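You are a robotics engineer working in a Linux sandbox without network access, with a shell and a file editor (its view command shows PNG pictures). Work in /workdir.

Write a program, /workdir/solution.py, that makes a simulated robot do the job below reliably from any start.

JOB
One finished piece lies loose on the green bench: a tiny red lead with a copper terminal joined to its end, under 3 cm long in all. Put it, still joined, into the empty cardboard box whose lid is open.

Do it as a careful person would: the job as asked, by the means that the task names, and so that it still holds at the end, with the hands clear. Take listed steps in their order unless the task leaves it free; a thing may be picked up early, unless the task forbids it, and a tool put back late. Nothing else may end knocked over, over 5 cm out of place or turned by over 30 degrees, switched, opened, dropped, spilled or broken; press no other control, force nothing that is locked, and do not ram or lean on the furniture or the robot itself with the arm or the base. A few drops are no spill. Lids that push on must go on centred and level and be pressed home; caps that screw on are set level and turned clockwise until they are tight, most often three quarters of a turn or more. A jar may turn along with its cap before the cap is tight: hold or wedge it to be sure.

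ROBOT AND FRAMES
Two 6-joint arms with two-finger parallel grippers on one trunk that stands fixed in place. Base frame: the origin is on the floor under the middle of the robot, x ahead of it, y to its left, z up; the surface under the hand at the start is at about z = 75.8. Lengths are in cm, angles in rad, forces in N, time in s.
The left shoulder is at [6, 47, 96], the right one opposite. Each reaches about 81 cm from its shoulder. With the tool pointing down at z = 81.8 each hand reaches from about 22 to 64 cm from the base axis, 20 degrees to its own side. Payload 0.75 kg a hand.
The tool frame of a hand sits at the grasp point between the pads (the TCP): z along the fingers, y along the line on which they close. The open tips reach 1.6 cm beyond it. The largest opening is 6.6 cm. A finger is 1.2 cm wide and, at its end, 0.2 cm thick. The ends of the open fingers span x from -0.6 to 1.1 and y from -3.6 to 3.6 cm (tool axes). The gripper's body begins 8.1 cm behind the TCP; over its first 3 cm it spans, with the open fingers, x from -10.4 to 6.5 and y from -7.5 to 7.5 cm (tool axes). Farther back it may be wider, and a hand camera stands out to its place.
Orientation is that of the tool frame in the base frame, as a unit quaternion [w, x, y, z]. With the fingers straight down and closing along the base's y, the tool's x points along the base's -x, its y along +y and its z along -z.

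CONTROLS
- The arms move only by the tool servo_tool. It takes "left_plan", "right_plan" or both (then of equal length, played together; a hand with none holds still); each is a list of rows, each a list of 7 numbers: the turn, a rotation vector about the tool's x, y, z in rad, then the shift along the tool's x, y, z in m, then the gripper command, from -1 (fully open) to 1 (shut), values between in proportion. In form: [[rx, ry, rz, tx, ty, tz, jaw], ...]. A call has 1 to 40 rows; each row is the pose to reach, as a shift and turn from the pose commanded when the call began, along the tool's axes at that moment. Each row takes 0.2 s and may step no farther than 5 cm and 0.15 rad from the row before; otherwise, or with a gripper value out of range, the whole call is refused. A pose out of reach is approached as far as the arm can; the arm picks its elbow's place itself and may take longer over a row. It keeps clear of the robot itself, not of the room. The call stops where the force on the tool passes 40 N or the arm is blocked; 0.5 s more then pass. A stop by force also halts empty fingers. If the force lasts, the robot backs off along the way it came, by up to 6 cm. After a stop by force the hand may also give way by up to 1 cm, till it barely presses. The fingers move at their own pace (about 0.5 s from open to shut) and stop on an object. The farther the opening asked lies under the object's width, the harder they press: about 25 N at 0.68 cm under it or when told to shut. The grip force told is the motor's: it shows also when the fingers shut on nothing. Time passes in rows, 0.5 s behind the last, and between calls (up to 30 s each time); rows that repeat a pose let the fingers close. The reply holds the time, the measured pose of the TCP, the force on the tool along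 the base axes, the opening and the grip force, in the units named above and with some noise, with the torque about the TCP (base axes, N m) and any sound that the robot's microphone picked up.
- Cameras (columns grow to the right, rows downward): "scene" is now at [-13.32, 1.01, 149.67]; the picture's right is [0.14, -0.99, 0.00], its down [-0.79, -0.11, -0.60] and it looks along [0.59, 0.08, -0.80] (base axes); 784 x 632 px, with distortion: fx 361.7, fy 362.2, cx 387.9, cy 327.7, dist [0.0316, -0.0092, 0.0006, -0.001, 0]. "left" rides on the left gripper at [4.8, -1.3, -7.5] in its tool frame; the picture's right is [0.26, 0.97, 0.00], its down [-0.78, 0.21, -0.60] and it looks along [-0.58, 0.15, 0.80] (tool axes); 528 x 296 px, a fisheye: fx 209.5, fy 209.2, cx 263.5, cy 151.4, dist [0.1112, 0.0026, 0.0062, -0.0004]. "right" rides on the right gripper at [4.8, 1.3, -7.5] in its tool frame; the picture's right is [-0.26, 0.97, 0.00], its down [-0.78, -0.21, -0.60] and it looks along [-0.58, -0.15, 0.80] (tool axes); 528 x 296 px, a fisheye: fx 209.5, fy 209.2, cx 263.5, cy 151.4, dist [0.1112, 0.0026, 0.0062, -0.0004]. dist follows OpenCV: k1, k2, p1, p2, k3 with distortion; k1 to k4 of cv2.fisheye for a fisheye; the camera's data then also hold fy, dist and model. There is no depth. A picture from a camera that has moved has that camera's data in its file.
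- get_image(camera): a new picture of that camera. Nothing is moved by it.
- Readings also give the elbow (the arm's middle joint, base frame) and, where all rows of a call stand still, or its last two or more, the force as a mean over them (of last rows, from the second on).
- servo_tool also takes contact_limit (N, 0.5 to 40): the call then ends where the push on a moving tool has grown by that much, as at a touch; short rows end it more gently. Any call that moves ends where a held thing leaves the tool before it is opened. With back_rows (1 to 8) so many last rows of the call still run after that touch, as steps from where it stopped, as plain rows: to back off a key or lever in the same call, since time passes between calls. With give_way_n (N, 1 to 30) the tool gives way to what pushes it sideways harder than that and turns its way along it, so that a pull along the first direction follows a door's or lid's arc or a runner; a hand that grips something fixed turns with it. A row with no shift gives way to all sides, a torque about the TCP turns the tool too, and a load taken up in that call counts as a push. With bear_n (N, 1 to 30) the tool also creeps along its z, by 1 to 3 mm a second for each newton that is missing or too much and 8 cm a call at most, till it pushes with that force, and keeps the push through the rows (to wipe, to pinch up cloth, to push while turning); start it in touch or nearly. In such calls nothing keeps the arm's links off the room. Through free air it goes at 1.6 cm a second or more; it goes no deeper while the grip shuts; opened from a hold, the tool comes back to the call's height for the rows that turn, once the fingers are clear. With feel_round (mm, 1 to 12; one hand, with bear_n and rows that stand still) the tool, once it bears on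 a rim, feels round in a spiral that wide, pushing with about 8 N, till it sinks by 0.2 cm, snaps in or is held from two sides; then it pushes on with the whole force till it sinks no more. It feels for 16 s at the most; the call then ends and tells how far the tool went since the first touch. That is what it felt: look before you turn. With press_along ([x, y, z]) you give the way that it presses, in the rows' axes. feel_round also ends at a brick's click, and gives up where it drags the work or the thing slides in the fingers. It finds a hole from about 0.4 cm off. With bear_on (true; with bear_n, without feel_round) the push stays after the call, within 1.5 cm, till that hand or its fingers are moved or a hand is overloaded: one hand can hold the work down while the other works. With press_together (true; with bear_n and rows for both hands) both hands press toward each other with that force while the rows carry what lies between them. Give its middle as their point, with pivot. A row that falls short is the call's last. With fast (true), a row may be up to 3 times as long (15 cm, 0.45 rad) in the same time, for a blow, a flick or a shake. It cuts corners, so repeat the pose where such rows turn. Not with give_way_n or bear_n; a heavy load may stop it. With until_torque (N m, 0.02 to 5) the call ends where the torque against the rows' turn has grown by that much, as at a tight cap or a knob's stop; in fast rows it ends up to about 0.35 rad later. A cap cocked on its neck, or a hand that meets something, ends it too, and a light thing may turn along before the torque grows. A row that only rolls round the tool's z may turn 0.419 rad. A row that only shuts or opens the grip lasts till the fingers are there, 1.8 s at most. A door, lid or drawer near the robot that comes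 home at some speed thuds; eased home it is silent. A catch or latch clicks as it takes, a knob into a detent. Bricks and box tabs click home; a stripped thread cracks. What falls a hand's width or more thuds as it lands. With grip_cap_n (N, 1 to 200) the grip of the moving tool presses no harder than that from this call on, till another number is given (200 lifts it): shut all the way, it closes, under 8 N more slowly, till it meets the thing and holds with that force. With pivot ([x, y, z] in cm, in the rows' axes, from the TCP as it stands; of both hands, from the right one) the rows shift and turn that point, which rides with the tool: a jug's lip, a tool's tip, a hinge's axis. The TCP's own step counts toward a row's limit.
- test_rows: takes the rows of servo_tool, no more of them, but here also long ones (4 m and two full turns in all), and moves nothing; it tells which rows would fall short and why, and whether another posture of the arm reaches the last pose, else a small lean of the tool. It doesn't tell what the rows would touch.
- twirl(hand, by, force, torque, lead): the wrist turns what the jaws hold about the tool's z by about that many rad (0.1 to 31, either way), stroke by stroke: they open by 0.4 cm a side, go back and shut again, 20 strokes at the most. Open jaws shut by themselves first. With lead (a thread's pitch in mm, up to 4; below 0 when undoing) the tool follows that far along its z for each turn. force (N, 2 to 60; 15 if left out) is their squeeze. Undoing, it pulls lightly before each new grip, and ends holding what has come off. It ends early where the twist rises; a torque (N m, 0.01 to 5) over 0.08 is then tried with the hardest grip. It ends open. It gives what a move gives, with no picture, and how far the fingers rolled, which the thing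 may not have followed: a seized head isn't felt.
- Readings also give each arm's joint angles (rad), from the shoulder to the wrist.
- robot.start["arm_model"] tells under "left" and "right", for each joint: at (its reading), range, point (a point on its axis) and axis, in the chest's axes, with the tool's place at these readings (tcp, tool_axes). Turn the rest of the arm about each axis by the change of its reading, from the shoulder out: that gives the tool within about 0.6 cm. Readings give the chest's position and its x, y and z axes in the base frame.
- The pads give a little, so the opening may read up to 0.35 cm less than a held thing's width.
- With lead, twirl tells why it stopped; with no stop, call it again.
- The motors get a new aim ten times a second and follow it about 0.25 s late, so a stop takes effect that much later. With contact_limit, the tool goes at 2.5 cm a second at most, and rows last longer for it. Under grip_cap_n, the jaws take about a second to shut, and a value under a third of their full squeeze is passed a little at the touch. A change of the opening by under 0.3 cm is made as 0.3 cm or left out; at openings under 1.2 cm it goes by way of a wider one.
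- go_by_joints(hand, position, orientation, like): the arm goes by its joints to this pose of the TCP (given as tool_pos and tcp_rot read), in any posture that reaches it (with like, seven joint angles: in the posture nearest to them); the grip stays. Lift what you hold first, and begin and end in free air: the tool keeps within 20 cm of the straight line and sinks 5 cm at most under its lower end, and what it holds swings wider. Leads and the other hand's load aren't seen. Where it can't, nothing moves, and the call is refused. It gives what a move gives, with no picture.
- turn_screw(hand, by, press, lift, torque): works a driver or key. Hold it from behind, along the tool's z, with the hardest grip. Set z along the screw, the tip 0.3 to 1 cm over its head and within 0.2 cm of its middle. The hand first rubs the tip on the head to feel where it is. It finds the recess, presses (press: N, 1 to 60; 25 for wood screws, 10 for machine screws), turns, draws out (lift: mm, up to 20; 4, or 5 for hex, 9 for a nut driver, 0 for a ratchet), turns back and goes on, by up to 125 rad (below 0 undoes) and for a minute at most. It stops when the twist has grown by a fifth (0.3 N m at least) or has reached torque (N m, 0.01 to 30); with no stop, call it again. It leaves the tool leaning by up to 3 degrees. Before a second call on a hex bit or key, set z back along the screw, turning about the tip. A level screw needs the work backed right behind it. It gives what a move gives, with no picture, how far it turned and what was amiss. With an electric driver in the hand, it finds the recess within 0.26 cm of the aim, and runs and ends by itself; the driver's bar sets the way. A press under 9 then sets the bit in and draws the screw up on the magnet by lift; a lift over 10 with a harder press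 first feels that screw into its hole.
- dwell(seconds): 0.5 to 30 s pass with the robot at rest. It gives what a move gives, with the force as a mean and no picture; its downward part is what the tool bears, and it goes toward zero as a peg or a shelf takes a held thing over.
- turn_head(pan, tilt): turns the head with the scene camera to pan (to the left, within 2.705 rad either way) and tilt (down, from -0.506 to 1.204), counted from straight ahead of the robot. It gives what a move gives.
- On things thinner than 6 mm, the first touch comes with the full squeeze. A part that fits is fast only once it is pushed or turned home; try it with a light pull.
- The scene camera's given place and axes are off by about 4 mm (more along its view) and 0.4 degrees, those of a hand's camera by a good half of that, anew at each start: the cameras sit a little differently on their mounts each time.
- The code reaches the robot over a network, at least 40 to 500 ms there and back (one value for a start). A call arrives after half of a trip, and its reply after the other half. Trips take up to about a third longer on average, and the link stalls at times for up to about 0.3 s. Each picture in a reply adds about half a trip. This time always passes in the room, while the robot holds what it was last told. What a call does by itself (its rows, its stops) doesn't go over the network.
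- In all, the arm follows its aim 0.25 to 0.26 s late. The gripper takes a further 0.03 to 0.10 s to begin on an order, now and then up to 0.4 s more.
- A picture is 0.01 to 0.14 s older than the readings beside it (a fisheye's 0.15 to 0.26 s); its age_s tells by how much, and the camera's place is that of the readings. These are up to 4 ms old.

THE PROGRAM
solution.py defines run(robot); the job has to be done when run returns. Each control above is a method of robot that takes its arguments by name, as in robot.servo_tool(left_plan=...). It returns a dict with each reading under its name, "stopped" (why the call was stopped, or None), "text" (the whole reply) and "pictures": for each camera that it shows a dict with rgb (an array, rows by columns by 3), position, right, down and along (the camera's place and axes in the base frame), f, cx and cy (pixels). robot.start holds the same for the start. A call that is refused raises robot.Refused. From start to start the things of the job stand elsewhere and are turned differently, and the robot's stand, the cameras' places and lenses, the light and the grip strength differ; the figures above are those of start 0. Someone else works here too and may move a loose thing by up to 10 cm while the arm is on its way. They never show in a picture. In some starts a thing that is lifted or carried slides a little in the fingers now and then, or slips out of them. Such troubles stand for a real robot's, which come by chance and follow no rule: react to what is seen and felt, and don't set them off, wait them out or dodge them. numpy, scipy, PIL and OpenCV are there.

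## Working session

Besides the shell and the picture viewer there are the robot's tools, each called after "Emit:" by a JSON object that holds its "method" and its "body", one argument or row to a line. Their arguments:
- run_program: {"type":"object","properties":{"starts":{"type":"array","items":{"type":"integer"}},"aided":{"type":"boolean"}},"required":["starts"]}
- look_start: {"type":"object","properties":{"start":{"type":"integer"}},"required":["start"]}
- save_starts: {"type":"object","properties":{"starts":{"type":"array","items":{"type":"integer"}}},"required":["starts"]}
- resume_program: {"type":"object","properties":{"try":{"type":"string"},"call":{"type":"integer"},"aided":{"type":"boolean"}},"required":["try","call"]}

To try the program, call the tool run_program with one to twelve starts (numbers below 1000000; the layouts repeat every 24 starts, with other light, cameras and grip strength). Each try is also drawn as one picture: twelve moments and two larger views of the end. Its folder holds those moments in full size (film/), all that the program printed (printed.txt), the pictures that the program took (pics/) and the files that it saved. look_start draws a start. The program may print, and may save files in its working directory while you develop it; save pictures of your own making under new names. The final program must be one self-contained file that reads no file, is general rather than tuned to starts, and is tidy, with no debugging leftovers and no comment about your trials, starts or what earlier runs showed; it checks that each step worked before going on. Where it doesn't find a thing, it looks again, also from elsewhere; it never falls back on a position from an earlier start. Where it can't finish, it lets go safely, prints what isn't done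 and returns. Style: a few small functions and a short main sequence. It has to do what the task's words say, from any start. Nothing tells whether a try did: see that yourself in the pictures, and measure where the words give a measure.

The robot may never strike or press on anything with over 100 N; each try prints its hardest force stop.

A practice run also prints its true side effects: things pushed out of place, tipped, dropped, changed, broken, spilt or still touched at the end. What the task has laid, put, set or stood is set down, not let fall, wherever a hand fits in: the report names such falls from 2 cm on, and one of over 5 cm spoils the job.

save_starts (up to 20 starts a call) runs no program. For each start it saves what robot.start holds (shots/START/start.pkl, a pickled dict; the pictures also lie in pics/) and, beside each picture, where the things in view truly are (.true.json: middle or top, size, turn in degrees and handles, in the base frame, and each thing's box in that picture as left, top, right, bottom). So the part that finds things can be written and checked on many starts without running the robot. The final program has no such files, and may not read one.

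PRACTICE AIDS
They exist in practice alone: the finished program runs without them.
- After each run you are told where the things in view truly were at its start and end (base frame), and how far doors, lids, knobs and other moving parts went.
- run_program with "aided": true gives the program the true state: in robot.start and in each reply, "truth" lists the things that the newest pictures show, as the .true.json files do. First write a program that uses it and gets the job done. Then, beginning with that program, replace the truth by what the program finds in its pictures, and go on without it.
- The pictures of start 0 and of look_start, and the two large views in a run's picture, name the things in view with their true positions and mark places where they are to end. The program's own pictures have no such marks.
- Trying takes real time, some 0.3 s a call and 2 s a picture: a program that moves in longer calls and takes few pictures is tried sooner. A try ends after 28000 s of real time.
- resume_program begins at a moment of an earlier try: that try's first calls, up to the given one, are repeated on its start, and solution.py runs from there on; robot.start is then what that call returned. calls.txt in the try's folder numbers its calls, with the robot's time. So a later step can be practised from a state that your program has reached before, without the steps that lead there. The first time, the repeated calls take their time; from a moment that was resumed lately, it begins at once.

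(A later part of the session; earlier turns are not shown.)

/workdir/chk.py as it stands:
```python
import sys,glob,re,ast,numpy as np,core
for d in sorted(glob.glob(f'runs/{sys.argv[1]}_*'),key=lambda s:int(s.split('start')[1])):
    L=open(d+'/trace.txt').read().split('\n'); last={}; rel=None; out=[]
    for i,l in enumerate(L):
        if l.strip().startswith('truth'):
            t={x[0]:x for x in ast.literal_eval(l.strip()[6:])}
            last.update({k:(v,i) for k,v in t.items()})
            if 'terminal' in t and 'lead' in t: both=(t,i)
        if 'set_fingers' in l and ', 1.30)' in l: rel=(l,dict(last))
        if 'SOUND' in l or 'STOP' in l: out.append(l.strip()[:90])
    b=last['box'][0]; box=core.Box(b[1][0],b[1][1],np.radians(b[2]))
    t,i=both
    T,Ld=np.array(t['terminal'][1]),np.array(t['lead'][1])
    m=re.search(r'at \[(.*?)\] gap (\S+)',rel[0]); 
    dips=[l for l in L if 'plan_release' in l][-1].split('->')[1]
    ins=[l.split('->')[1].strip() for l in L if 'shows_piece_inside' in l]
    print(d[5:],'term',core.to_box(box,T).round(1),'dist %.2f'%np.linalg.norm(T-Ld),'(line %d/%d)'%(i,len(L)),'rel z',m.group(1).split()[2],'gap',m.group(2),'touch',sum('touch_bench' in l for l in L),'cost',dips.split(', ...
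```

Emit:
{"method": "run_program", "body": {
  "starts": [33,57,44,68,116,212,0,3,7,16],
  "aided": true
}}

```text
start 33: the program ran to its end; ended at 136 s after 117 calls; force stops 0; side effects: none; picture: runs/036_start33/film.png
truly, at the start (base frame, cm): packing box middle [38.1, 6.7, 79.2], turned 7.0 degrees; packing box lid middle [36.4, 20.9, 86.4], turned to 150.0 degrees (shut 0.0, open 150.0); power bank middle [30.5, 37.0, 77.1], turned -98.0 degrees; parts scale tare button middle [53.4, 5.5, 77.9], slid to -0.0 (shut 0.0, open 0.2); earphone cord middle [41.1, 36.2, 76.1]; parts scoop middle [61.0, -15.0, 77.6], turned 0.0 degrees; earphone jack middle [51.6, 30.0, 76.3], turned -90.0 degrees
truly, at the end (base frame, cm): packing box middle [38.1, 6.7, 79.2], turned 7.0 degrees; power bank middle [30.5, 37.0, 77.1], turned -98.0 degrees; packing box lid middle [36.4, 20.9, 86.4], turned to 150.0 degrees (shut 0.0, open 150.0); used blue glove middle [41.7, 47.0, 81.3]; teal scrap pail middle [41.4, 47.4, 81.3], turned -90.0 degrees; earphone middle [34.3, 46.2, 76.7], turned -85.0 degrees; tea bottle cap middle [48.3, 60.7, 93.3], turned -162.0 degrees; earphone cord middle [41.1, 36.2, 76.1]; phone middle [35.6, 59.8, 76.4], turned -102.0 degrees; tea bottle middle [48.3, 60.7, 85.0], turned -162.0 degrees; earphone jack middle [51.6, 30.0, 76.3], turned -90.0 degrees
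truly, parts that move: packing box lid turns from 0 (shut) to 150 (open) degrees: 150 at the start, 150 to 150 on the way, 150 at the end; parts scale tare button slides from 0 (shut) to 2 (open) mm: -0 at the start, -0 to -0 on the way, -0 at the end
#4 survey(, None) -> [Box(38.51,7.29,6.8), Piece(33.19,-4.22,yaw 179)] 
#97 grip left at -0.37/0.04 skew -168 dip 21 side -0 gap 0.29 F 8
The piece lies in the box.

start 57: the program ran to its end; ended at 62 s after 48 calls; force stops 0; side effects: none; picture: runs/036_start57/film.png
truly, at the start (base frame, cm): packing box middle [38.1, 6.7, 79.2], turned 7.0 degrees; packing box lid middle [36.4, 20.9, 86.4], turned to 150.0 degrees (shut 0.0, open 150.0); power bank middle [30.5, 37.0, 77.1], turned -98.0 degrees; parts scale tare button middle [53.4, 5.5, 77.9], slid to -0.0 (shut 0.0, open 0.2); earphone cord middle [41.1, 36.2, 76.1]; used blue glove middle [41.7, 47.0, 81.3]; teal scrap pail middle [41.4, 47.4, 81.3], turned -90.0 degrees; parts scale middle [62.0, 11.0, 76.9], turned -90.0 degrees; earphone middle [34.3, 46.2, 76.7], turned -85.0 degrees
truly, at the end (base frame, cm): joined copper terminal middle [36.6, 6.4, 76.7], turned 97.0 degrees; packing box middle [38.1, 6.7, 79.2], turned 7.0 degrees; power bank middle [30.5, 37.0, 77.1], turned -98.0 degrees; packing box lid middle [36.4, 20.9, 86.4], turned to 150.0 degrees (shut 0.0, open 150.0); used blue glove middle [41.7, 47.0, 81.3]; teal scrap pail middle [41.4, 47.4, 81.3], turned -90.0 degrees; earphone middle [34.3, 46.2, 76.7], turned -85.0 degrees; tea bottle cap middle [48.3, 60.7, 93.3], turned -162.0 degrees; earphone cord middle [41.1, 36.2, 76.1]; phone middle [35.6, 59.8, 76.4], turned -102.0 degrees; tea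 bottle middle [48.3, 60.7, 85.0], turned -162.0 degrees; earphone jack middle [51.6, 30.0, 76.3], turned -90.0 degrees
truly, parts that move: packing box lid turns from 0 (shut) to 150 (open) degrees: 150 at the start, 150 to 150 on the way, 150 at the end; parts scale tare button slides from 0 (shut) to 2 (open) mm: -0 at the start, -0 to -0 on the way, -0 at the end
#4 survey(, None) -> [Box(38.12,7.19,6.7), Piece(33.11,-4.53,yaw 179)] 
#28 grip left at -0.19/-0.06 skew -167 dip 22 side -0 gap 0.30 F 8
The piece lies in the box.

start 44: the program ran to its end; ended at 229 s after 196 calls; force stops 0; side effects: none; picture: runs/036_start44/film.png
truly, at the start (base frame, cm): packing box middle [54.2, 3.3, 79.2], turned -36.0 degrees; packing box lid middle [62.5, 14.8, 86.4], turned to 150.0 degrees (shut 0.0, open 150.0); parts scoop middle [57.3, -29.0, 77.6], turned -45.0 degrees; parts scale tare button middle [66.4, -9.1, 77.9], slid to -0.0 (shut 0.0, open 0.2)
truly, at the end (base frame, cm): joined copper terminal middle [53.7, 2.0, 76.7], turned 65.0 degrees; packing box middle [54.3, 3.4, 79.2], turned -36.0 degrees
truly, parts that move: packing box lid turns from 0 (shut) to 150 (open) degrees: 150 at the start, 150 to 150 on the way, 150 at the end; parts scale tare button slides from 0 (shut) to 2 (open) mm: -0 at the start, -0 to -0 on the way, -0 at the end
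#4 survey(, None) -> [Box(53.83,2.61,325.0), Piece(43.99,-2.76,yaw 140)] 
#145 pick(left, Piece(43.99,-2.76,yaw 140), Box(53.83,2.61,325.0)) -> False 
#150 survey(, Box(53.83,2.61,325.0)) -> [Box(53.99,2.70,324.6), Piece(42.54,-3.95,yaw 134)] 
#176 grip right at -0.14/-0.18 skew -178 dip 5 side 5 gap 0.29 F 8
The piece lies in the box.

start 68: the program ran to its end; ended at 147 s after 121 calls; force stops 1, the hardest at 40 N; side effects: terminal on the floor; lead was pushed out of place; lead came off; picture: runs/036_start68/film.png
truly, at the start (base frame, cm): packing box middle [54.2, 3.3, 79.2], turned -36.0 degrees; packing box lid middle [62.5, 14.8, 86.4], turned to 150.0 degrees (shut 0.0, open 150.0); parts scoop middle [57.3, -29.0, 77.6], turned -45.0 degrees; parts scale tare button middle [66.4, -9.1, 77.9], slid to -0.0 (shut 0.0, open 0.2)
truly, at the end (base frame, cm): joined copper terminal middle [112.0, 99.9, 0.1], turned 104.0 degrees; packing box middle [54.3, 3.2, 79.2], turned -35.0 degrees
truly, parts that move: packing box lid turns from 0 (shut) to 150 (open) degrees: 150 at the start, 150 to 150 on the way, 150 at the end; parts scale tare button slides from 0 (shut) to 2 (open) mm: -0 at the start, -0 to -0 on the way, -0 at the end
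#4 survey(, None) -> [Box(55.84,4.13,325.1), Piece(46.01,-1.25,yaw 138)] 
#116       STOP stopped in row 1 (left hand): the force on the tool passed its limit at 40 N (the readings are from after the stop); th
      SOUND ['heard: pop']
      SOUND ['heard: thud, thud']
#118 grip left at -0.07/-0.13 skew -152 dip 22 side 1 gap 0.00 F 18
#118 pick(left, Piece(46.01,-1.25,yaw 138), Box(55.84,4.13,325.1)) -> False 
Not done: the joined piece is not in the box; its terminal was heard to come off.

start 116: the program ran to its end; ended at 85 s after 62 calls; force stops 0; side effects: none; picture: runs/036_start116/film.png
truly, at the start (base frame, cm): packing box middle [54.2, 3.3, 79.2], turned -36.0 degrees; parts scoop middle [57.3, -29.0, 77.6], turned -45.0 degrees; packing box lid middle [62.5, 14.8, 86.4], turned to 150.0 degrees (shut 0.0, open 150.0); parts scale tare button middle [66.4, -9.1, 77.9], slid to -0.0 (shut 0.0, open 0.2)
truly, at the end (base frame, cm): joined copper terminal middle [55.9, 5.0, 76.6], turned 53.0 degrees; packing box middle [54.2, 3.3, 79.2], turned -36.0 degrees
truly, parts that move: packing box lid turns from 0 (shut) to 150 (open) degrees: 150 at the start, 150 to 150 on the way, 150 at the end; parts scale tare button slides from 0 (shut) to 2 (open) mm: -0 at the start, -0 to -0 on the way, -0 at the end
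#4 survey(, None) -> [Box(54.43,3.86,324.7), Piece(44.52,-1.55,yaw 140)] 
#43 grip left at -0.34/-0.20 skew -146 dip 22 side 0 gap 0.29 F 8
The piece lies in the box.

start 212: the program ran to its end; ended at 96 s after 81 calls; force stops 0; side effects: none; picture: runs/036_start212/film.png
truly, at the start (base frame, cm): packing box middle [54.2, 3.3, 79.2], turned -36.0 degrees; packing box lid middle [62.5, 14.8, 86.4], turned to 150.0 degrees (shut 0.0, open 150.0); parts scoop middle [57.3, -29.0, 77.6], turned -45.0 degrees; parts scale tare button middle [66.4, -9.1, 77.9], slid to -0.0 (shut 0.0, open 0.2)
truly, at the end (base frame, cm): joined copper terminal middle [55.5, 3.3, 76.7], turned -37.0 degrees; packing box middle [54.3, 3.2, 79.2], turned -35.0 degrees
truly, parts that move: packing box lid turns from 0 (shut) to 150 (open) degrees: 150 at the start, 150 to 150 on the way, 150 at the end; parts scale tare button slides from 0 (shut) to 2 (open) mm: -0 at the start, -0 to -0 on the way, -0 at the end
#4 survey(, None) -> [Box(54.73,3.28,324.7), Piece(44.93,-2.19,yaw 142)] 
#62 grip left at -0.34/-0.10 skew -152 dip 24 side 0 gap 0.27 F 9
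The piece lies in the box.

start 0: the program ran to its end; ended at 68 s after 48 calls; force stops 0; side effects: none; picture: runs/036_start0/film.png
truly, at the start (base frame, cm): joined copper terminal middle [37.0, -5.0, 76.3], turned 0.0 degrees; packing box middle [42.7, 19.5, 79.2], turned -12.0 degrees; packing box lid middle [45.6, 33.5, 86.4], turned to 150.0 degrees (shut 0.0, open 150.0); joined red lead middle [38.1, -4.9, 76.2], turned 0.0 degrees; power bank middle [35.5, 37.0, 77.1], turned -98.0 degrees; used blue glove middle [46.7, 47.0, 81.3]; teal scrap pail middle [46.4, 47.4, 81.3], turned -90.0 degrees; earphone cord middle [46.1, 36.2, 76.1]; earphone middle [39.3, 46.2, 76.7], turned -85.0 degrees; tea bottle cap middle [53.3, 60.7, 93.3], turned -162.0 degrees; parts scale tare button middle [58.4, 5.5, 77.9], slid to -0.0 (shut 0.0, open 0.2)
truly, at the end (base frame, cm): joined copper terminal middle [41.4, 19.5, 76.7], turned -13.0 degrees; packing box middle [42.7, 19.5, 79.2], turned -12.0 degrees; packing box lid middle [45.6, 33.5, 86.4], turned to 150.0 degrees (shut 0.0, open 150.0); power bank middle [35.5, 37.0, 77.1], turned -98.0 degrees; earphone middle [39.3, 46.2, 76.7], turned -85.0 degrees; used blue glove middle [46.7, 47.0, 81.3]; teal scrap pail middle [46.4, 47.4, 81.3], turned -90.0 degrees; tea bottle cap middle [53.3, 60.7, 93.3], turned -162.0 degrees; earphone cord middle [46.1, 36.2, 76.1]; phone middle [40.6, 59.8, 76.4], turned -102.0 degrees; joined red lead middle [42.5, 19.3, 76.6], turned -13.0 degrees; tea bottle middle [53.3, 60.7, 85.0], turned -162.0 degrees
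truly, parts that move: packing box lid turns from 0 (shut) to 150 (open) degrees: 150 at the start, 150 to 150 on the way, 150 at the end; parts scale tare button slides from 0 (shut) to 2 (open) mm: -0 at the start, -0 to -0 on the way, -0 at the end
#4 survey(, None) -> [Box(43.38,20.68,348.1), Piece(38.52,-3.93,yaw 179)] 
#29 grip left at -0.19/-0.12 skew 176 dip 10 side -3 gap 0.29 F 8
The piece lies in the box.

start 3: the program ran to its end; ended at 62 s after 47 calls; force stops 0; side effects: none; picture: runs/036_start3/film.png
truly, at the start (base frame, cm): joined copper terminal middle [32.0, -5.0, 76.3], turned 0.0 degrees; packing box middle [42.0, 6.4, 79.2], turned -171.0 degrees; packing box lid middle [44.2, -7.7, 86.4], turned to 150.0 degrees (shut 0.0, open 150.0); joined red lead middle [33.1, -4.9, 76.2], turned 0.0 degrees; parts scoop middle [61.0, -15.0, 77.6], turned 0.0 degrees; power bank middle [30.5, 37.0, 77.1], turned -98.0 degrees; parts scale tare button middle [53.4, 5.5, 77.9], slid to -0.0 (shut 0.0, open 0.2); earphone cord middle [41.1, 36.2, 76.1]; earphone jack middle [51.6, 30.0, 76.3], turned -90.0 degrees; used blue glove middle [41.7, 47.0, 81.3]; parts scale middle [62.0, 11.0, 76.9], turned -90.0 degrees; teal scrap pail middle [41.4, 47.4, 81.3], turned -90.0 degrees; earphone middle [34.3, 46.2, 76.7], turned -85.0 degrees
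truly, at the end (base frame, cm): joined copper terminal middle [40.9, 6.0, 76.7], turned -80.0 degrees; packing box middle [42.0, 6.4, 79.2], turned -171.0 degrees; power bank middle [30.5, 37.0, 77.1], turned -98.0 degrees; used blue glove middle [41.7, 47.0, 81.3]; teal scrap pail middle [41.4, 47.4, 81.3], turned -90.0 degrees; earphone middle [34.3, 46.2, 76.7], turned -85.0 degrees; earphone cord middle [41.1, 36.2, 76.1]; phone middle [35.6, 59.8, 76.4], turned -102.0 degrees; tea bottle middle [48.3, 60.7, 85.0], turned -162.0 degrees; earphone jack middle [51.6, 30.0, 76.3], turned -90.0 degrees; packing box lid middle [44.2, -7.7, 86.4], turned to 150.0 degrees (shut 0.0, open 150.0)
truly, parts that move: packing box lid turns from 0 (shut) to 150 (open) degrees: 150 at the start, 150 to 150 on the way, 150 at the end; parts scale tare button slides from 0 (shut) to 2 (open) mm: -0 at the start, -0 to -0 on the way, -0 at the end
#4 survey(, None) -> [Box(42.38,6.79,188.1), Piece(33.39,-4.54,yaw -180)] 
#28 grip left at -0.22/-0.23 skew -176 dip 14 side -2 gap 0.28 F 8
The piece lies in the box.

start 7: the program ran to its end; ended at 62 s after 46 calls; force stops 0; side effects: none; picture: runs/036_start7/film.png
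truly, at the start (base frame, cm): joined copper terminal middle [32.0, -10.0, 76.3], turned 0.0 degrees; packing box middle [32.8, 13.1, 79.2], turned -40.0 degrees; packing box lid middle [41.9, 24.1, 86.4], turned to 150.0 degrees (shut 0.0, open 150.0); joined red lead middle [33.1, -9.9, 76.2], turned 0.0 degrees; power bank middle [30.5, 32.0, 77.1], turned -98.0 degrees; earphone cord middle [41.1, 31.2, 76.1]; parts scale tare button middle [53.4, 0.5, 77.9], slid to -0.0 (shut 0.0, open 0.2); used blue glove middle [41.7, 42.0, 81.3]; teal scrap pail middle [41.4, 42.4, 81.3], turned -90.0 degrees; parts scoop middle [61.0, -20.0, 77.6], turned 0.0 degrees; earphone middle [34.3, 41.2, 76.7], turned -85.0 degrees; parts scale middle [62.0, 6.0, 76.9], turned -90.0 degrees
truly, at the end (base frame, cm): joined copper terminal middle [31.8, 13.5, 76.7], turned -127.0 degrees; packing box middle [32.8, 13.1, 79.2], turned -40.0 degrees; used blue glove middle [41.7, 42.0, 81.3]; tea bottle cap middle [48.3, 55.7, 93.3], turned -162.0 degrees; power bank middle [30.5, 32.0, 77.1], turned -98.0 degrees; packing box lid middle [41.9, 24.1, 86.4], turned to 150.0 degrees (shut 0.0, open 150.0); teal scrap pail middle [41.4, 42.4, 81.3], turned -90.0 degrees; earphone middle [34.3, 41.2, 76.7], turned -85.0 degrees; phone middle [35.6, 54.8, 76.4], turned -102.0 degrees; earphone cord middle [41.1, 31.2, 76.1]; tea bottle middle [48.3, 55.7, 85.0], turned -162.0 degrees; joined red lead middle [32.7, 12.8, 76.5], turned -127.0 degrees; earphone jack middle [51.6, 25.0, 76.3], turned -90.0 degrees
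truly, parts that move: packing box lid turns from 0 (shut) to 150 (open) degrees: 150 at the start, 150 to 150 on the way, 150 at the end; parts scale tare button slides from 0 (shut) to 2 (open) mm: -0 at the start, -0 to -0 on the way, -0 at the end
#4 survey(, None) -> [Box(33.41,13.33,320.8), Piece(33.41,-9.69,yaw -179)] 
#27 grip right at -0.15/0.18 skew -177 dip 5 side -0 gap 0.30 F 9
The piece lies in the box.

start 16: the program ran to its end; ended at 83 s after 66 calls; force stops 0; side effects: none; picture: runs/036_start16/film.png
truly, at the start (base frame, cm): packing box middle [33.3, 6.6, 79.2], turned -23.0 degrees; packing box lid middle [38.9, 19.7, 86.4], turned to 150.0 degrees (shut 0.0, open 150.0); joined red lead middle [28.1, -4.9, 76.2], turned 0.0 degrees; parts scoop middle [56.0, -15.0, 77.6], turned 0.0 degrees; parts scale tare button middle [48.4, 5.5, 77.9], slid to -0.0 (shut 0.0, open 0.2); power bank middle [25.5, 37.0, 77.1], turned -98.0 degrees; earphone cord middle [36.1, 36.2, 76.1]; used blue glove middle [36.7, 47.0, 81.3]; parts scale middle [57.0, 11.0, 76.9], turned -90.0 degrees; teal scrap pail middle [36.4, 47.4, 81.3], turned -90.0 degrees; earphone middle [29.3, 46.2, 76.7], turned -85.0 degrees
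truly, at the end (base frame, cm): joined copper terminal middle [32.5, 7.9, 76.6], turned 66.0 degrees; packing box middle [33.3, 6.6, 79.2], turned -23.0 degrees; used blue glove middle [36.7, 47.0, 81.3]; teal scrap pail middle [36.4, 47.4, 81.3], turned -90.0 degrees; power bank middle [25.5, 37.0, 77.1], turned -98.0 degrees; tea bottle cap middle [43.3, 60.7, 93.3], turned -162.0 degrees; earphone middle [29.3, 46.2, 76.7], turned -85.0 degrees; packing box lid middle [38.9, 19.7, 86.4], turned to 150.0 degrees (shut 0.0, open 150.0); earphone cord middle [36.1, 36.2, 76.1]; tea bottle middle [43.3, 60.7, 85.0], turned -162.0 degrees; phone middle [30.6, 59.8, 76.4], turned -102.0 degrees
truly, parts that move: packing box lid turns from 0 (shut) to 150 (open) degrees: 150 at the start, 150 to 150 on the way, 150 at the end; parts scale tare button slides from 0 (shut) to 2 (open) mm: -0 at the start, -0 to -0 on the way, -0 at the end
#4 survey(, None) -> [Box(33.87,6.72,337.3), Piece(28.70,-4.93,yaw 180)] 
#44 grip left at -0.17/0.12 skew -175 dip 11 side 3 gap 0.26 F 8
The piece lies in the box.
```

```bash
cd /workdir && python chk.py 036 2>&1 | cut -c1-260; grep -v truth runs/036_start68/trace.txt | cut -c1-220 | sed -n 1,400p | tail -90
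```

```text
036_start0 term [-1.3 -0.3  0.7] dist 1.12 (line 89/101) rel z 76.68 gap 1.3/0.0 touch 2 cost  0.17]  ['True'] []
036_start3 term [1.1 0.2 0.7] dist 1.12 (line 90/103) rel z 76.71 gap 1.28/0.0 touch 2 cost  0.18]  ['True'] []
036_start7 term [-1.  -0.3  0.7] dist 1.16 (line 87/99) rel z 76.84 gap 1.29/0.4 touch 2 cost  1.51]  ['True'] []
036_start16 term [-1.2  0.9  0.6] dist 1.14 (line 118/131) rel z 76.77 gap 1.25/0.1 touch 4 cost  0.20]  ['True'] []
036_start33 term [-1.6 -0.2  0.6] dist 1.12 (line 178/192) rel z 76.87 gap 1.27/0.1 touch 9 cost  0.18]  ['True'] []
036_start44 term [ 0.3 -1.5  0.7] dist 1.08 (line 309/322) rel z 77.57 gap 1.28/0.1 touch 19 cost  3.98]  ['True'] []
036_start57 term [-1.5 -0.1  0.7] dist 1.14 (line 90/103) rel z 76.79 gap 1.29/0.0 touch 2 cost  0.17]  ['True'] []
036_start68 term [ -8.2 112.3 -75.9] dist 150.35 (line 186/195) rel z 76.24 gap 1.3/0.1 touch 13 cost  6.17]  [] ['STOP stopped in row 1 (left hand): the force on the tool passed its limit at 40 N (the rea', "SOUND ['heard: pop']", "SOUND ['heard: thud, thud']
036_start116 term [0.4 2.4 0.6] dist 1.08 (line 109/122) rel z 77.02 gap 1.28/0.0 touch 4 cost  2.42]  ['True'] []
036_start212 term [0.9 0.8 0.7] dist 1.09 (line 140/153) rel z 77.02 gap 1.27/0.1 touch 6 cost  2.54]  ['True'] []
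#53 settle(left, [ 45.61  -1.24  76.   -21.6   -8.5  -24.6 ], 1.00, 0.25) -> True 
#54 follow_piece(pic, Piece(45.52,-1.40,yaw 149)) -> Piece(45.59,-1.38,yaw 149) 
#54 align_to_piece(left, Piece(45.52,-1.40,yaw 149)) -> Piece(45.52,-1.40,yaw 149) err [ 0.6 -3.8  0.5] [0.77 0.01 0.13] sd [2.  1.9 2.7] [0.2  0.1  0.15]
#55 move_bear_n(left, [ 45.13  -1.07  77.04 -21.6   -8.5  -24.6 ]) -> True off [ 0.52 -0.55 -0.8  -0.2  -0.4  -0.1 ] F [-15.0, 19.7, 8.8] d 54.9 gap 1.97/0.0 t 64.7
#55 touch_bench(left, [ 45.61  -1.24  76.   -21.6   -8.5  -24.6 ]) -> True err [ 0.6 -3.8  0.5] [0.77 0.01 0.13] sd [2.  1.9 2.7] [0.17 0.11 0.08]
#56 follow_piece(pic, Piece(45.52,-1.40,yaw 149)) -> Piece(45.43,-1.41,yaw 146) 
#58 set_fingers(left, 1.30, 0.80) -> None at [ 45.59  -1.83  76.21 -21.7   -9.2  -24.8 ] gap 0.69/0.3
#59 move_bear_n(left, [ 45.59  -1.83  76.21 -21.7   -9.2  -24.8 ]) -> True off [ 0.07 -0.06 -0.04 -0.1   0.2  -0.1 ] F [-7.8, 6.4, 9.7] d 55.0 gap 0.64/0.1 t 70.7
#59 touch_bench(left, [ 45.59  -1.83  76.21 -21.7   -9.2  -24.8 ]) -> True err [ 0.6 -3.8  0.5] [0.74 0.02 0.15] sd [2.  1.9 2.7] [0.16 0.11 0.06]
#60 follow_piece(pic, Piece(45.43,-1.41,yaw 146)) -> Piece(45.13,-1.53,yaw 149) 
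#61 set_fingers(left, 1.30) -> None at [ 45.82  -1.73  76.23 -21.7   -8.8  -25.1 ] gap 1.31/0.1
#62 move(left, [ 46.24  -2.34  78.76 -21.7  -10.7  -26.4 ]) -> True off [-0.25  0.72 -2.49 -0.    1.6   1.2 ] F [6.7, -11.6, -3.6] d 55.0 gap 2.02/0.0 t 73.9
#63 move(left, [ 44.51  -1.27  79.   -21.7   -8.8  -25.1 ]) -> True off [ 0.14  0.07 -0.56 -0.   -0.1   0.1 ] F [12.8, -18.1, -7.4] d 54.0 gap 2.02/0.1 t 75.4
#64 move(left, [ 43.77  -0.84  79.   -21.6   -8.5  -24.6 ]) -> True off [-0.03  0.04  0.11 -0.2   0.2  -0.1 ] F [13.1, -18.3, -6.7] d 53.4 gap 2.02/0.0 t 76.6
#64 settle(left, [ 45.15  -1.31  76.   -21.6   -8.5  -24.6 ], 3.00, 0.50) -> True 
#66 follow_piece(pic, Piece(45.13,-1.53,yaw 149)) -> Piece(45.22,-1.57,yaw 143) 
#66 align_to_piece(left, Piece(45.13,-1.53,yaw 149)) -> Piece(45.13,-1.53,yaw 143) err [ 0.6 -3.7  0.5] [0.7  0.03 0.14] sd [2.1 1.9 2.7] [0.2  0.14 0.12]
#67 move(left, [ 44.69  -1.16  77.   -21.6   -8.5  -24.6 ]) -> True off [ 0.04 -0.18  2.18  0.4  -0.8  -0.7 ] F [-12.9, 16.3, 3.5] d 54.0 gap 2.02/0.1 t 78.5
#68 move(left, [ 44.69  -1.16  77.   -21.6   -8.5  -24.6 ]) -> True off [-0.03 -0.23 -0.04  0.   -0.3   0.1 ] F [-12.4, 17.4, 4.8] d 54.2 gap 2.02/0.0 t 79.6
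#68 settle(left, [ 45.15  -1.31  76.   -21.6   -8.5  -24.6 ], 1.00, 0.25) -> True 
#69 follow_piece(pic, Piece(45.13,-1.53,yaw 149)) -> Piece(45.19,-1.56,yaw 146) 
#69 align_to_piece(left, Piece(45.13,-1.53,yaw 149)) -> Piece(45.13,-1.53,yaw 146) err [ 0.6 -3.8  0.5] [0.66 0.06 0.13] sd [2.1 1.9 2.7] [0.2  0.1  0.14]
#70 move_bear_n(left, [ 44.72  -1.16  76.95 -21.6   -8.5  -24.6 ]) -> True off [ 0.53 -0.58 -0.69 -0.1  -0.4  -0.5 ] F [-13.3, 17.0, 8.9] d 54.8 gap 2.0/0.0 t 82.9
#70 touch_bench(left, [ 45.15  -1.31  76.   -21.6   -8.5  -24.6 ]) -> True err [ 0.6 -3.8  0.5] [0.67 0.05 0.12] sd [2.1 2.  2.7] [0.17 0.1  0.08]
#71 follow_piece(pic, Piece(45.13,-1.53,yaw 149)) -> Piece(45.17,-1.59,yaw 141) 
#73 set_fingers(left, 1.30, 0.80) -> None at [ 45.22  -1.94  76.18 -21.9   -9.1  -25.1 ] gap 0.7/0.5
#74 move_bear_n(left, [ 45.22  -1.94  76.18 -21.9   -9.1  -25.1 ]) -> True off [ 0.02 -0.02 -0.01 -0.   -0.1   0.  ] F [-9.7, 9.6, 8.9] d 54.8 gap 0.67/0.2 t 88.8
#74 touch_bench(left, [ 45.22  -1.94  76.18 -21.9   -9.1  -25.1 ]) -> True err [ 0.6 -3.8  0.5] [0.65 0.06 0.14] sd [2.1 2.  2.7] [0.16 0.1  0.06]
#75 follow_piece(pic, Piece(45.17,-1.59,yaw 141)) -> Piece(44.58,-1.57,yaw 138) 
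#76 set_fingers(left, 1.30) -> None at [ 45.38  -1.85  76.18 -21.7   -9.   -25.2 ] gap 1.25/0.0
#77 move(left, [ 45.79  -2.47  78.7  -21.7  -10.9  -26.5 ]) -> True off [-0.25  0.74 -2.45 -0.1   1.9   1.2 ] F [-6.1, 4.9, -1.9] d 54.8 gap 2.03/0.0 t 91.4
#78 move(left, [ 44.04  -1.38  79.   -21.7   -9.   -25.2 ]) -> True off [ 0.24  0.03 -0.68 -0.1  -0.2   0.1 ] F [14.2, -19.6, -7.1] d 53.8 gap 2.03/0.0 t 92.9
#79 move(left, [ 43.2   -0.81  79.   -21.6   -8.5  -24.6 ]) -> True off [ 0.07 -0.01  0.08  0.3   0.3   0.  ] F [13.6, -18.6, -7.1] d 53.3 gap 2.03/0.1 t 94.1
#79 settle(left, [ 44.59  -1.29  76.   -21.6   -8.5  -24.6 ], 3.00, 0.50) -> True 
#81 follow_piece(pic, Piece(44.58,-1.57,yaw 138)) -> Piece(44.95,-1.78,yaw 135) 
#81 align_to_piece(left, Piece(44.58,-1.57,yaw 138)) -> Piece(44.58,-1.57,yaw 135) err [ 1.1 -3.2  0.4] [0.46 0.19 0.09] sd [2.1 2.  2.7] [0.2  0.14 0.12]
#82 move(left, [ 44.13  -1.13  77.   -21.6   -8.5  -24.6 ]) -> True off [-0.16 -0.3   2.16 -0.1  -1.3  -0.9 ] F [-10.7, 16.3, 4.1] d 53.5 gap 2.03/0.0 t 96.0
#83 move(left, [ 44.13  -1.13  77.   -21.6   -8.5  -24.6 ]) -> True off [ 0.09 -0.14  0.03  0.   -0.3  -0.1 ] F [-12.7, 18.7, 4.1] d 53.9 gap 2.03/0.0 t 97.2
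#83 settle(left, [ 44.59  -1.29  76.   -21.6   -8.5  -24.6 ], 1.00, 0.25) -> True 
#84 follow_piece(pic, Piece(44.58,-1.57,yaw 138)) -> Piece(44.74,-1.63,yaw 137) 
#84 align_to_piece(left, Piece(44.58,-1.57,yaw 138)) -> Piece(44.58,-1.57,yaw 137) err [ 0.9 -3.4  0.4] [0.37 0.23 0.06] sd [2.1 2.  2.7] [0.2  0.1  0.14]
#85 move_bear_n(left, [ 44.13  -1.13  76.99 -21.6   -8.5  -24.6 ]) -> True off [ 0.5  -0.44 -0.82 -0.1  -0.2  -0.4 ] F [-13.3, 17.9, 8.8] d 54.5 gap 2.02/0.1 t 100.5
#85 touch_bench(left, [ 44.59  -1.29  76.   -21.6   -8.5  -24.6 ]) -> True err [ 1.  -3.4  0.4] [0.32 0.24 0.11] sd [2.1 2.  2.7] [0.17 0.11 0.08]
#86 follow_piece(pic, Piece(44.58,-1.57,yaw 138)) -> Piece(44.72,-1.72,yaw 129) 
#87 move(left, [ 44.99  -2.18  78.71 -21.7  -10.6  -26.2 ]) -> True off [-0.21  0.57 -2.46 -0.    1.5   1.2 ] F [4.5, -7.9, -3.2] d 54.5 gap 2.03/0.2 t 101.8
#88 move(left, [ 43.28  -1.11  79.   -21.7   -8.6  -25.  ]) -> True off [ 0.28  0.07 -0.36  0.   -0.2   0.2 ] F [14.1, -18.9, -6.9] d 53.5 gap 2.03/0.1 t 103.3
#89 move(left, [ 43.43  -1.02  79.   -21.6   -8.5  -24.6 ]) -> True off [-0.1   0.27 -0.13 -0.    0.6   0.2 ] F [-2.0, 4.6, -7.4] d 53.6 gap 2.03/0.0 t 104.5
#89 settle(left, [ 44.81  -1.49  76.   -21.6   -8.5  -24.6 ], 3.00, 0.50) -> True 
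#91 follow_piece(pic, Piece(44.72,-1.72,yaw 129)) -> Piece(44.41,-1.60,yaw 135) 
#91 align_to_piece(left, Piece(44.72,-1.72,yaw 129)) -> Piece(44.72,-1.72,yaw 135) err [ 0.6 -3.9  0.5] [0.48 0.17 0.15] sd [2.1 2.  2.7] [0.2  0.14 0.13]
#92 move(left, [ 44.35  -1.33  77.   -21.6   -8.5  -24.6 ]) -> True off [ 0.12 -0.52  2.31  0.5  -1.3  -1.1 ] F [-13.2, 17.1, 4.2] d 54.3 gap 2.03/0.2 t 106.4
#93 move(left, [ 44.35  -1.33  77.   -21.6   -8.5  -24.6 ]) -> True off [-0.05 -0.09 -0.02 -0.1  -0.1  -0.1 ] F [-10.3, 14.6, 3.8] d 54.4 gap 2.03/0.1 t 107.5
#93 settle(left, [ 44.81  -1.49  76.   -21.6   -8.5  -24.6 ], 1.00, 0.25) -> True 
#94 follow_piece(pic, Piece(44.72,-1.72,yaw 129)) -> Piece(44.68,-1.74,yaw 137) 
#94 align_to_piece(left, Piece(44.72,-1.72,yaw 129)) -> Piece(44.72,-1.72,yaw 137) err [ 0.6 -3.8  0.5] [0.51 0.19 0.16] sd [2.1 2.  2.7] [0.2  0.1  0.15]
#95 move_bear_n(left, [ 44.36  -1.34  76.98 -21.6   -8.5  -24.6 ]) -> True off [ 0.46 -0.55 -0.74 -0.4  -0.6  -0.3 ] F [-15.2, 18.8, 9.7] d 54.8 gap 2.02/0.0 t 110.8
#95 touch_bench(left, [ 44.81  -1.49  76.   -21.6   -8.5  -24.6 ]) -> True err [ 0.6 -3.8  0.5] [0.52 0.19 0.15] sd [2.1 2.  2.7] [0.16 0.1  0.08]
#96 follow_piece(pic, Piece(44.72,-1.72,yaw 129)) -> Piece(44.75,-1.74,yaw 131) 
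#98 set_fingers(left, 1.30, 0.80) -> None at [ 44.86  -2.05  76.21 -22.1   -9.3  -25.  ] gap 0.75/0.2
#99 move_bear_n(left, [ 44.86  -2.05  76.21 -22.1   -9.3  -25.  ]) -> True off [ 0.07 -0.05  0.    0.1  -0.1  -0.1 ] F [-3.4, 3.2, 9.8] d 54.9 gap 0.74/0.1 t 116.8
#99 touch_bench(left, [ 44.86  -2.05  76.21 -22.1   -9.3  -25.  ]) -> True err [ 0.6 -3.8  0.5] [0.51 0.19 0.16] sd [2.1 2.  2.7] [0.15 0.1  0.06]
#100 follow_piece(pic, Piece(44.75,-1.74,yaw 131)) -> Piece(43.92,-1.20,yaw 126) 
#101 set_fingers(left, 1.30) -> None at [ 45.    -2.01  76.24 -21.7   -9.3  -24.8 ] gap 1.3/0.1
#102 move(left, [ 45.41  -2.62  78.75 -21.7  -11.2  -26.1 ]) -> True off [-0.25  0.72 -2.45 -0.1   1.8   1.2 ] F [2.7, -4.9, -6.4] d 54.9 gap 2.0/0.3 t 119.4
#103 move(left, [ 43.7   -1.52  79.   -21.7   -9.3  -24.8 ]) -> True off [ 0.25  0.1  -0.43 -0.1   0.    0.1 ] F [13.3, -19.3, -6.4] d 54.0 gap 1.98/0.0 t 121.0
#104 move(left, [ 42.55  -0.38  79.   -21.6   -8.5  -24.6 ]) -> True off [-0.17  0.12  0.08  0.2   0.4  -0.  ] F [13.8, -19.9, -5.0] d 52.6 gap 1.98/0.1 t 122.1
#104 settle(left, [ 43.93  -0.85  76.   -21.6   -8.5  -24.6 ], 3.00, 0.50) -> True 
#106 follow_piece(pic, Piece(43.92,-1.20,yaw 126)) -> Piece(44.60,-1.69,yaw 139) 
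#106 align_to_piece(left, Piece(43.92,-1.20,yaw 126)) -> Piece(43.92,-1.20,yaw 139) err [ 1.7 -2.6  0.7] [0.2  0.48 0.07] sd [2.1 2.  2.6] [0.21 0.15 0.13]
#107 move(left, [ 43.47  -0.69  77.   -21.6   -8.5  -24.6 ]) -> True off [ 0.01 -0.52  2.05  0.   -1.5  -0.7 ] F [-10.8, 15.6, 3.5] d 53.1 gap 1.98/0.0 t 124.1
#108 move(left, [ 43.47  -0.69  77.   -21.6   -8.5  -24.6 ]) -> True off [ 0.07 -0.06  0.14 -0.3  -0.2  -0.2 ] F [-8.3, 11.3, 4.6] d 53.2 gap 1.98/0.1 t 125.2
#108 settle(left, [ 43.93  -0.85  76.   -21.6   -8.5  -24.6 ], 1.00, 0.25) -> True 
#109 follow_piece(pic, Piece(43.92,-1.20,yaw 126)) -> Piece(44.21,-1.43,yaw 135) 
#109 align_to_piece(left, Piece(43.92,-1.20,yaw 126)) -> Piece(43.92,-1.20,yaw 135) err [ 1.4 -3.   0.5] [0.04 0.66 0.  ] sd [2.1 2.  2.6] [0.21 0.11 0.14]
#110 move_bear_n(left, [ 43.43  -0.68  77.08 -21.6   -8.5  -24.6 ]) -> True off [ 0.63 -0.57 -0.97 -0.   -0.4  -0.2 ] F [-9.5, 11.4, 8.5] d 54.2 gap 1.98/0.0 t 128.6
#110 touch_bench(left, [ 43.93  -0.85  76.   -21.6   -8.5  -24.6 ]) -> True err [ 1.4 -3.   0.4] [-0.05  0.68  0.09] sd [2.1 2.  2.6] [0.18 0.12 0.08]
#111 follow_piece(pic, Piece(43.92,-1.20,yaw 126)) -> Piece(44.04,-1.34,yaw 127) 
#113 set_fingers(left, 1.30, 0.80) -> None at [ 43.94  -1.48  76.15 -21.6   -9.2  -24.8 ] gap 0.72/0.8
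#114 move_bear_n(left, [ 43.94  -1.48  76.15 -21.6   -9.2  -24.8 ]) -> True off [ 0.01 -0.03 -0.   -0.    0.1  -0.  ] F [-9.6, 9.7, 9.2] d 54.4 gap 0.7/0.1 t 134.6
#114 touch_bench(left, [ 43.94  -1.48  76.15 -21.6   -9.2  -24.8 ]) -> True err [ 1.4 -3.   0.4] [-0.08  0.69  0.12] sd [2.1 2.  2.6] [0.17 0.12 0.06]
#115 follow_piece(pic, Piece(44.04,-1.34,yaw 127)) -> Piece(43.77,-1.53,yaw 130) 
#115 close_in(left, Piece(46.01,-1.25,yaw 144), [ 46.12  -1.33  76.   -21.6   -8.5  -24.6 ]) -> Piece(43.77,-1.53,yaw 130) 
      STOP stopped in row 1 (left hand): the force on the tool passed its limit at 40 N (the readings are from after the stop); the commanded pose is now the measured one
      SOUND ['heard: pop']
      SOUND ['heard: thud, thud']
#118 set_fingers(left, 0.46, 0, 0) -> None at [ 43.95  -1.46  76.21 -21.7   -9.   -24.9 ] gap 0.0/17.9
#118 pick(left, Piece(46.01,-1.25,yaw 138), Box(55.84,4.13,325.1)) -> False 
#119 move(left, [ 44.36  -2.08  78.68 -21.7  -10.9  -26.1 ]) -> True off [-0.18  0.4  -1.52  0.2   0.8   0.8 ] F [14.5, -22.1, -7.8] d 54.3 gap 2.0/0.0 t 139.7
#120 move(left, [ 36.09   1.37  93.   -21.7   -9.   -24.9 ]) -> True off [ 0.1  -0.03  0.17  0.1  -0.2  -0.4 ] F [5.0, -7.5, -5.3] d 50.7 gap 2.0/0.0 t 143.5
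#121 move(left, [ 23.    40.89 106.     0.     0.     0.  ]) -> True off [ 0.22  0.26  0.64 -0.8  -2.   -1.1 ] F [8.1, -3.9, 4.7] d 37.1 gap 2.0/0.0 t 146.4
```

```bash
cd /workdir && grep -E "truth|follow_piece|set_fingers|SOUND" runs/036_start68/trace.txt | cut -c1-200 | sed -e "s/, ('box'.*//" | tail -75; cat v1.py | head -40; cat mont.py
```

```text
      truth [('box', [54.2, 3.3, 79.2], -36.0)]
      truth [('box', [54.2, 3.3, 79.2], -36.0), ('lead', [44.7, -2.1, 76.2], '')]
      truth [('terminal', [43.8, -1.4, 76.3], '')
#16 follow_piece(pic, Piece(46.01,-1.25,yaw 144)) -> Piece(45.79,-1.25,yaw 146) 
#18 follow_piece(pic, Piece(46.01,-1.25,yaw 144)) -> Piece(46.03,-1.15,yaw 148) 
      truth [('terminal', [43.8, -1.4, 76.3], '')
#20 follow_piece(pic, Piece(46.01,-1.25,yaw 144)) -> Piece(45.69,-1.02,yaw 145) 
      truth [('terminal', [43.8, -1.4, 76.3], '')
#25 follow_piece(pic, Piece(45.69,-1.02,yaw 145)) -> Piece(46.28,-1.19,yaw 148) 
#28 follow_piece(pic, Piece(45.69,-1.02,yaw 145)) -> Piece(45.88,-1.15,yaw 146) 
#30 follow_piece(pic, Piece(45.69,-1.02,yaw 145)) -> Piece(45.63,-1.05,yaw 142) 
      truth [('terminal', [43.8, -1.5, 76.3], '')
      truth [('terminal', [43.6, -1.7, 76.3], '')
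#32 set_fingers(left, 1.30, 0.80) -> None at [ 45.43  -1.29  76.16 -21.5   -8.9  -25.1 ] gap 0.83/0.0
#34 follow_piece(pic, Piece(45.63,-1.05,yaw 142)) -> Piece(45.53,-1.38,yaw 148) 
#35 set_fingers(left, 1.30) -> None at [ 45.54  -1.18  76.2  -21.4   -8.7  -24.9 ] gap 1.3/0.0
#40 follow_piece(pic, Piece(45.53,-1.38,yaw 148)) -> Piece(45.46,-1.27,yaw 147) 
#44 follow_piece(pic, Piece(45.53,-1.38,yaw 148)) -> Piece(45.55,-1.41,yaw 149) 
#46 follow_piece(pic, Piece(45.53,-1.38,yaw 148)) -> Piece(45.52,-1.40,yaw 149) 
#51 follow_piece(pic, Piece(45.52,-1.40,yaw 149)) -> Piece(45.50,-1.35,yaw 148) 
#54 follow_piece(pic, Piece(45.52,-1.40,yaw 149)) -> Piece(45.59,-1.38,yaw 149) 
#56 follow_piece(pic, Piece(45.52,-1.40,yaw 149)) -> Piece(45.43,-1.41,yaw 146) 
      truth [('terminal', [43.5, -1.8, 76.3], '')
#58 set_fingers(left, 1.30, 0.80) -> None at [ 45.59  -1.83  76.21 -21.7   -9.2  -24.8 ] gap 0.69/0.3
      truth [('terminal', [43.5, -1.8, 76.3], '')
#60 follow_piece(pic, Piece(45.43,-1.41,yaw 146)) -> Piece(45.13,-1.53,yaw 149) 
#61 set_fingers(left, 1.30) -> None at [ 45.82  -1.73  76.23 -21.7   -8.8  -25.1 ] gap 1.31/0.1
#66 follow_piece(pic, Piece(45.13,-1.53,yaw 149)) -> Piece(45.22,-1.57,yaw 143) 
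#69 follow_piece(pic, Piece(45.13,-1.53,yaw 149)) -> Piece(45.19,-1.56,yaw 146) 
#71 follow_piece(pic, Piece(45.13,-1.53,yaw 149)) -> Piece(45.17,-1.59,yaw 141) 
      truth [('terminal', [43.5, -1.9, 76.3], '')
#73 set_fingers(left, 1.30, 0.80) -> None at [ 45.22  -1.94  76.18 -21.9   -9.1  -25.1 ] gap 0.7/0.5
      truth [('terminal', [43.4, -1.9, 76.3], '')
#75 follow_piece(pic, Piece(45.17,-1.59,yaw 141)) -> Piece(44.58,-1.57,yaw 138) 
#76 set_fingers(left, 1.30) -> None at [ 45.38  -1.85  76.18 -21.7   -9.   -25.2 ] gap 1.25/0.0
#81 follow_piece(pic, Piece(44.58,-1.57,yaw 138)) -> Piece(44.95,-1.78,yaw 135) 
#84 follow_piece(pic, Piece(44.58,-1.57,yaw 138)) -> Piece(44.74,-1.63,yaw 137) 
#86 follow_piece(pic, Piece(44.58,-1.57,yaw 138)) -> Piece(44.72,-1.72,yaw 129) 
#91 follow_piece(pic, Piece(44.72,-1.72,yaw 129)) -> Piece(44.41,-1.60,yaw 135) 
#94 follow_piece(pic, Piece(44.72,-1.72,yaw 129)) -> Piece(44.68,-1.74,yaw 137) 
#96 follow_piece(pic, Piece(44.72,-1.72,yaw 129)) -> Piece(44.75,-1.74,yaw 131) 
      truth [('terminal', [43.2, -2.1, 76.3], '')
#98 set_fingers(left, 1.30, 0.80) -> None at [ 44.86  -2.05  76.21 -22.1   -9.3  -25.  ] gap 0.75/0.2
      truth [('terminal', [43.2, -2.1, 76.3], '')
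#100 follow_piece(pic, Piece(44.75,-1.74,yaw 131)) -> Piece(43.92,-1.20,yaw 126) 
#101 set_fingers(left, 1.30) -> None at [ 45.    -2.01  76.24 -21.7   -9.3  -24.8 ] gap 1.3/0.1
#106 follow_piece(pic, Piece(43.92,-1.20,yaw 126)) -> Piece(44.60,-1.69,yaw 139) 
#109 follow_piece(pic, Piece(43.92,-1.20,yaw 126)) -> Piece(44.21,-1.43,yaw 135) 
#111 follow_piece(pic, Piece(43.92,-1.20,yaw 126)) -> Piece(44.04,-1.34,yaw 127) 
      truth [('terminal', [42.8, -2.4, 76.2], '')
#113 set_fingers(left, 1.30, 0.80) -> None at [ 43.94  -1.48  76.15 -21.6   -9.2  -24.8 ] gap 0.72/0.8
#115 follow_piece(pic, Piece(44.04,-1.34,yaw 127)) -> Piece(43.77,-1.53,yaw 130) 
      truth [('terminal', [82.1, 88.4, 10.3], '')
      SOUND ['heard: pop']
      truth [('terminal', [112.0, 99.9, 0.1], '')
      SOUND ['heard: thud, thud']
#118 set_fingers(left, 0.46, 0, 0) -> None at [ 43.95  -1.46  76.21 -21.7   -9.   -24.9 ] gap 0.0/17.9
      truth [('terminal', [112.0, 99.9, 0.1], '')
import sys,pickle,cv2,numpy as np
from mont import mont
def crops(run,calls,crop=(195,60,335,190),scale=2.8):
    L=pickle.load(open(f'runs/{run}/log.pkl','rb')); ims=[]
    for n,c,p,t,r in L:
        if n in calls and c in('left','right'):
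            im=p['rgb'][...,::-1].copy()
            if crop: im=im[crop[1]:crop[3],crop[0]:crop[2]]
            im=cv2.resize(im,None,fx=scale,fy=scale,interpolation=cv2.INTER_CUBIC)
            im=np.uint8(255*(im/255.)**0.75)
            cv2.putText(im,f'{run} #{n}',(3,14),0,0.5,(0,255,255),1); ims.append(im)
    return ims
if __name__=='__main__':
    ims=[]
    for a in sys.argv[1:]:
        run,calls=a.split(':'); ims+=crops(run,[int(x) for x in calls.split(',')])
    mont(ims,4,'v/a.png')
import cv2,numpy as np,sys
def mont(files,cols,out,scale=1.0,crop=None):
    ims=[]
    for f in files:
        im=cv2.imread(f) if isinstance(f,str) else f
        if crop: im=im[crop[1]:crop[3],crop[0]:crop[2]]
        im=cv2.resize(im,None,fx=scale,fy=scale,interpolation=cv2.INTER_CUBIC)
        if isinstance(f,str): cv2.putText(im,f[-32:],(3,14),0,0.45,(0,255,255),1)
        ims.append(im)
    h=max(i.shape[0] for i in ims); w=max(i.shape[1] for i in ims)
    rows=(len(ims)+cols-1)//cols
    M=np.zeros((rows*h,cols*w,3),np.uint8)
    for k,i in enumerate(ims): M[k//cols*h:k//cols*h+i.shape[0],k%cols*w:k%cols*w+i.shape[1]]=i
    cv2.imwrite(out,M)
```

```bash
cd /workdir && python v1.py 036_start68:20,32,34,56,60,71,75,96,100,109,111,115
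```

```text
(no output)
```

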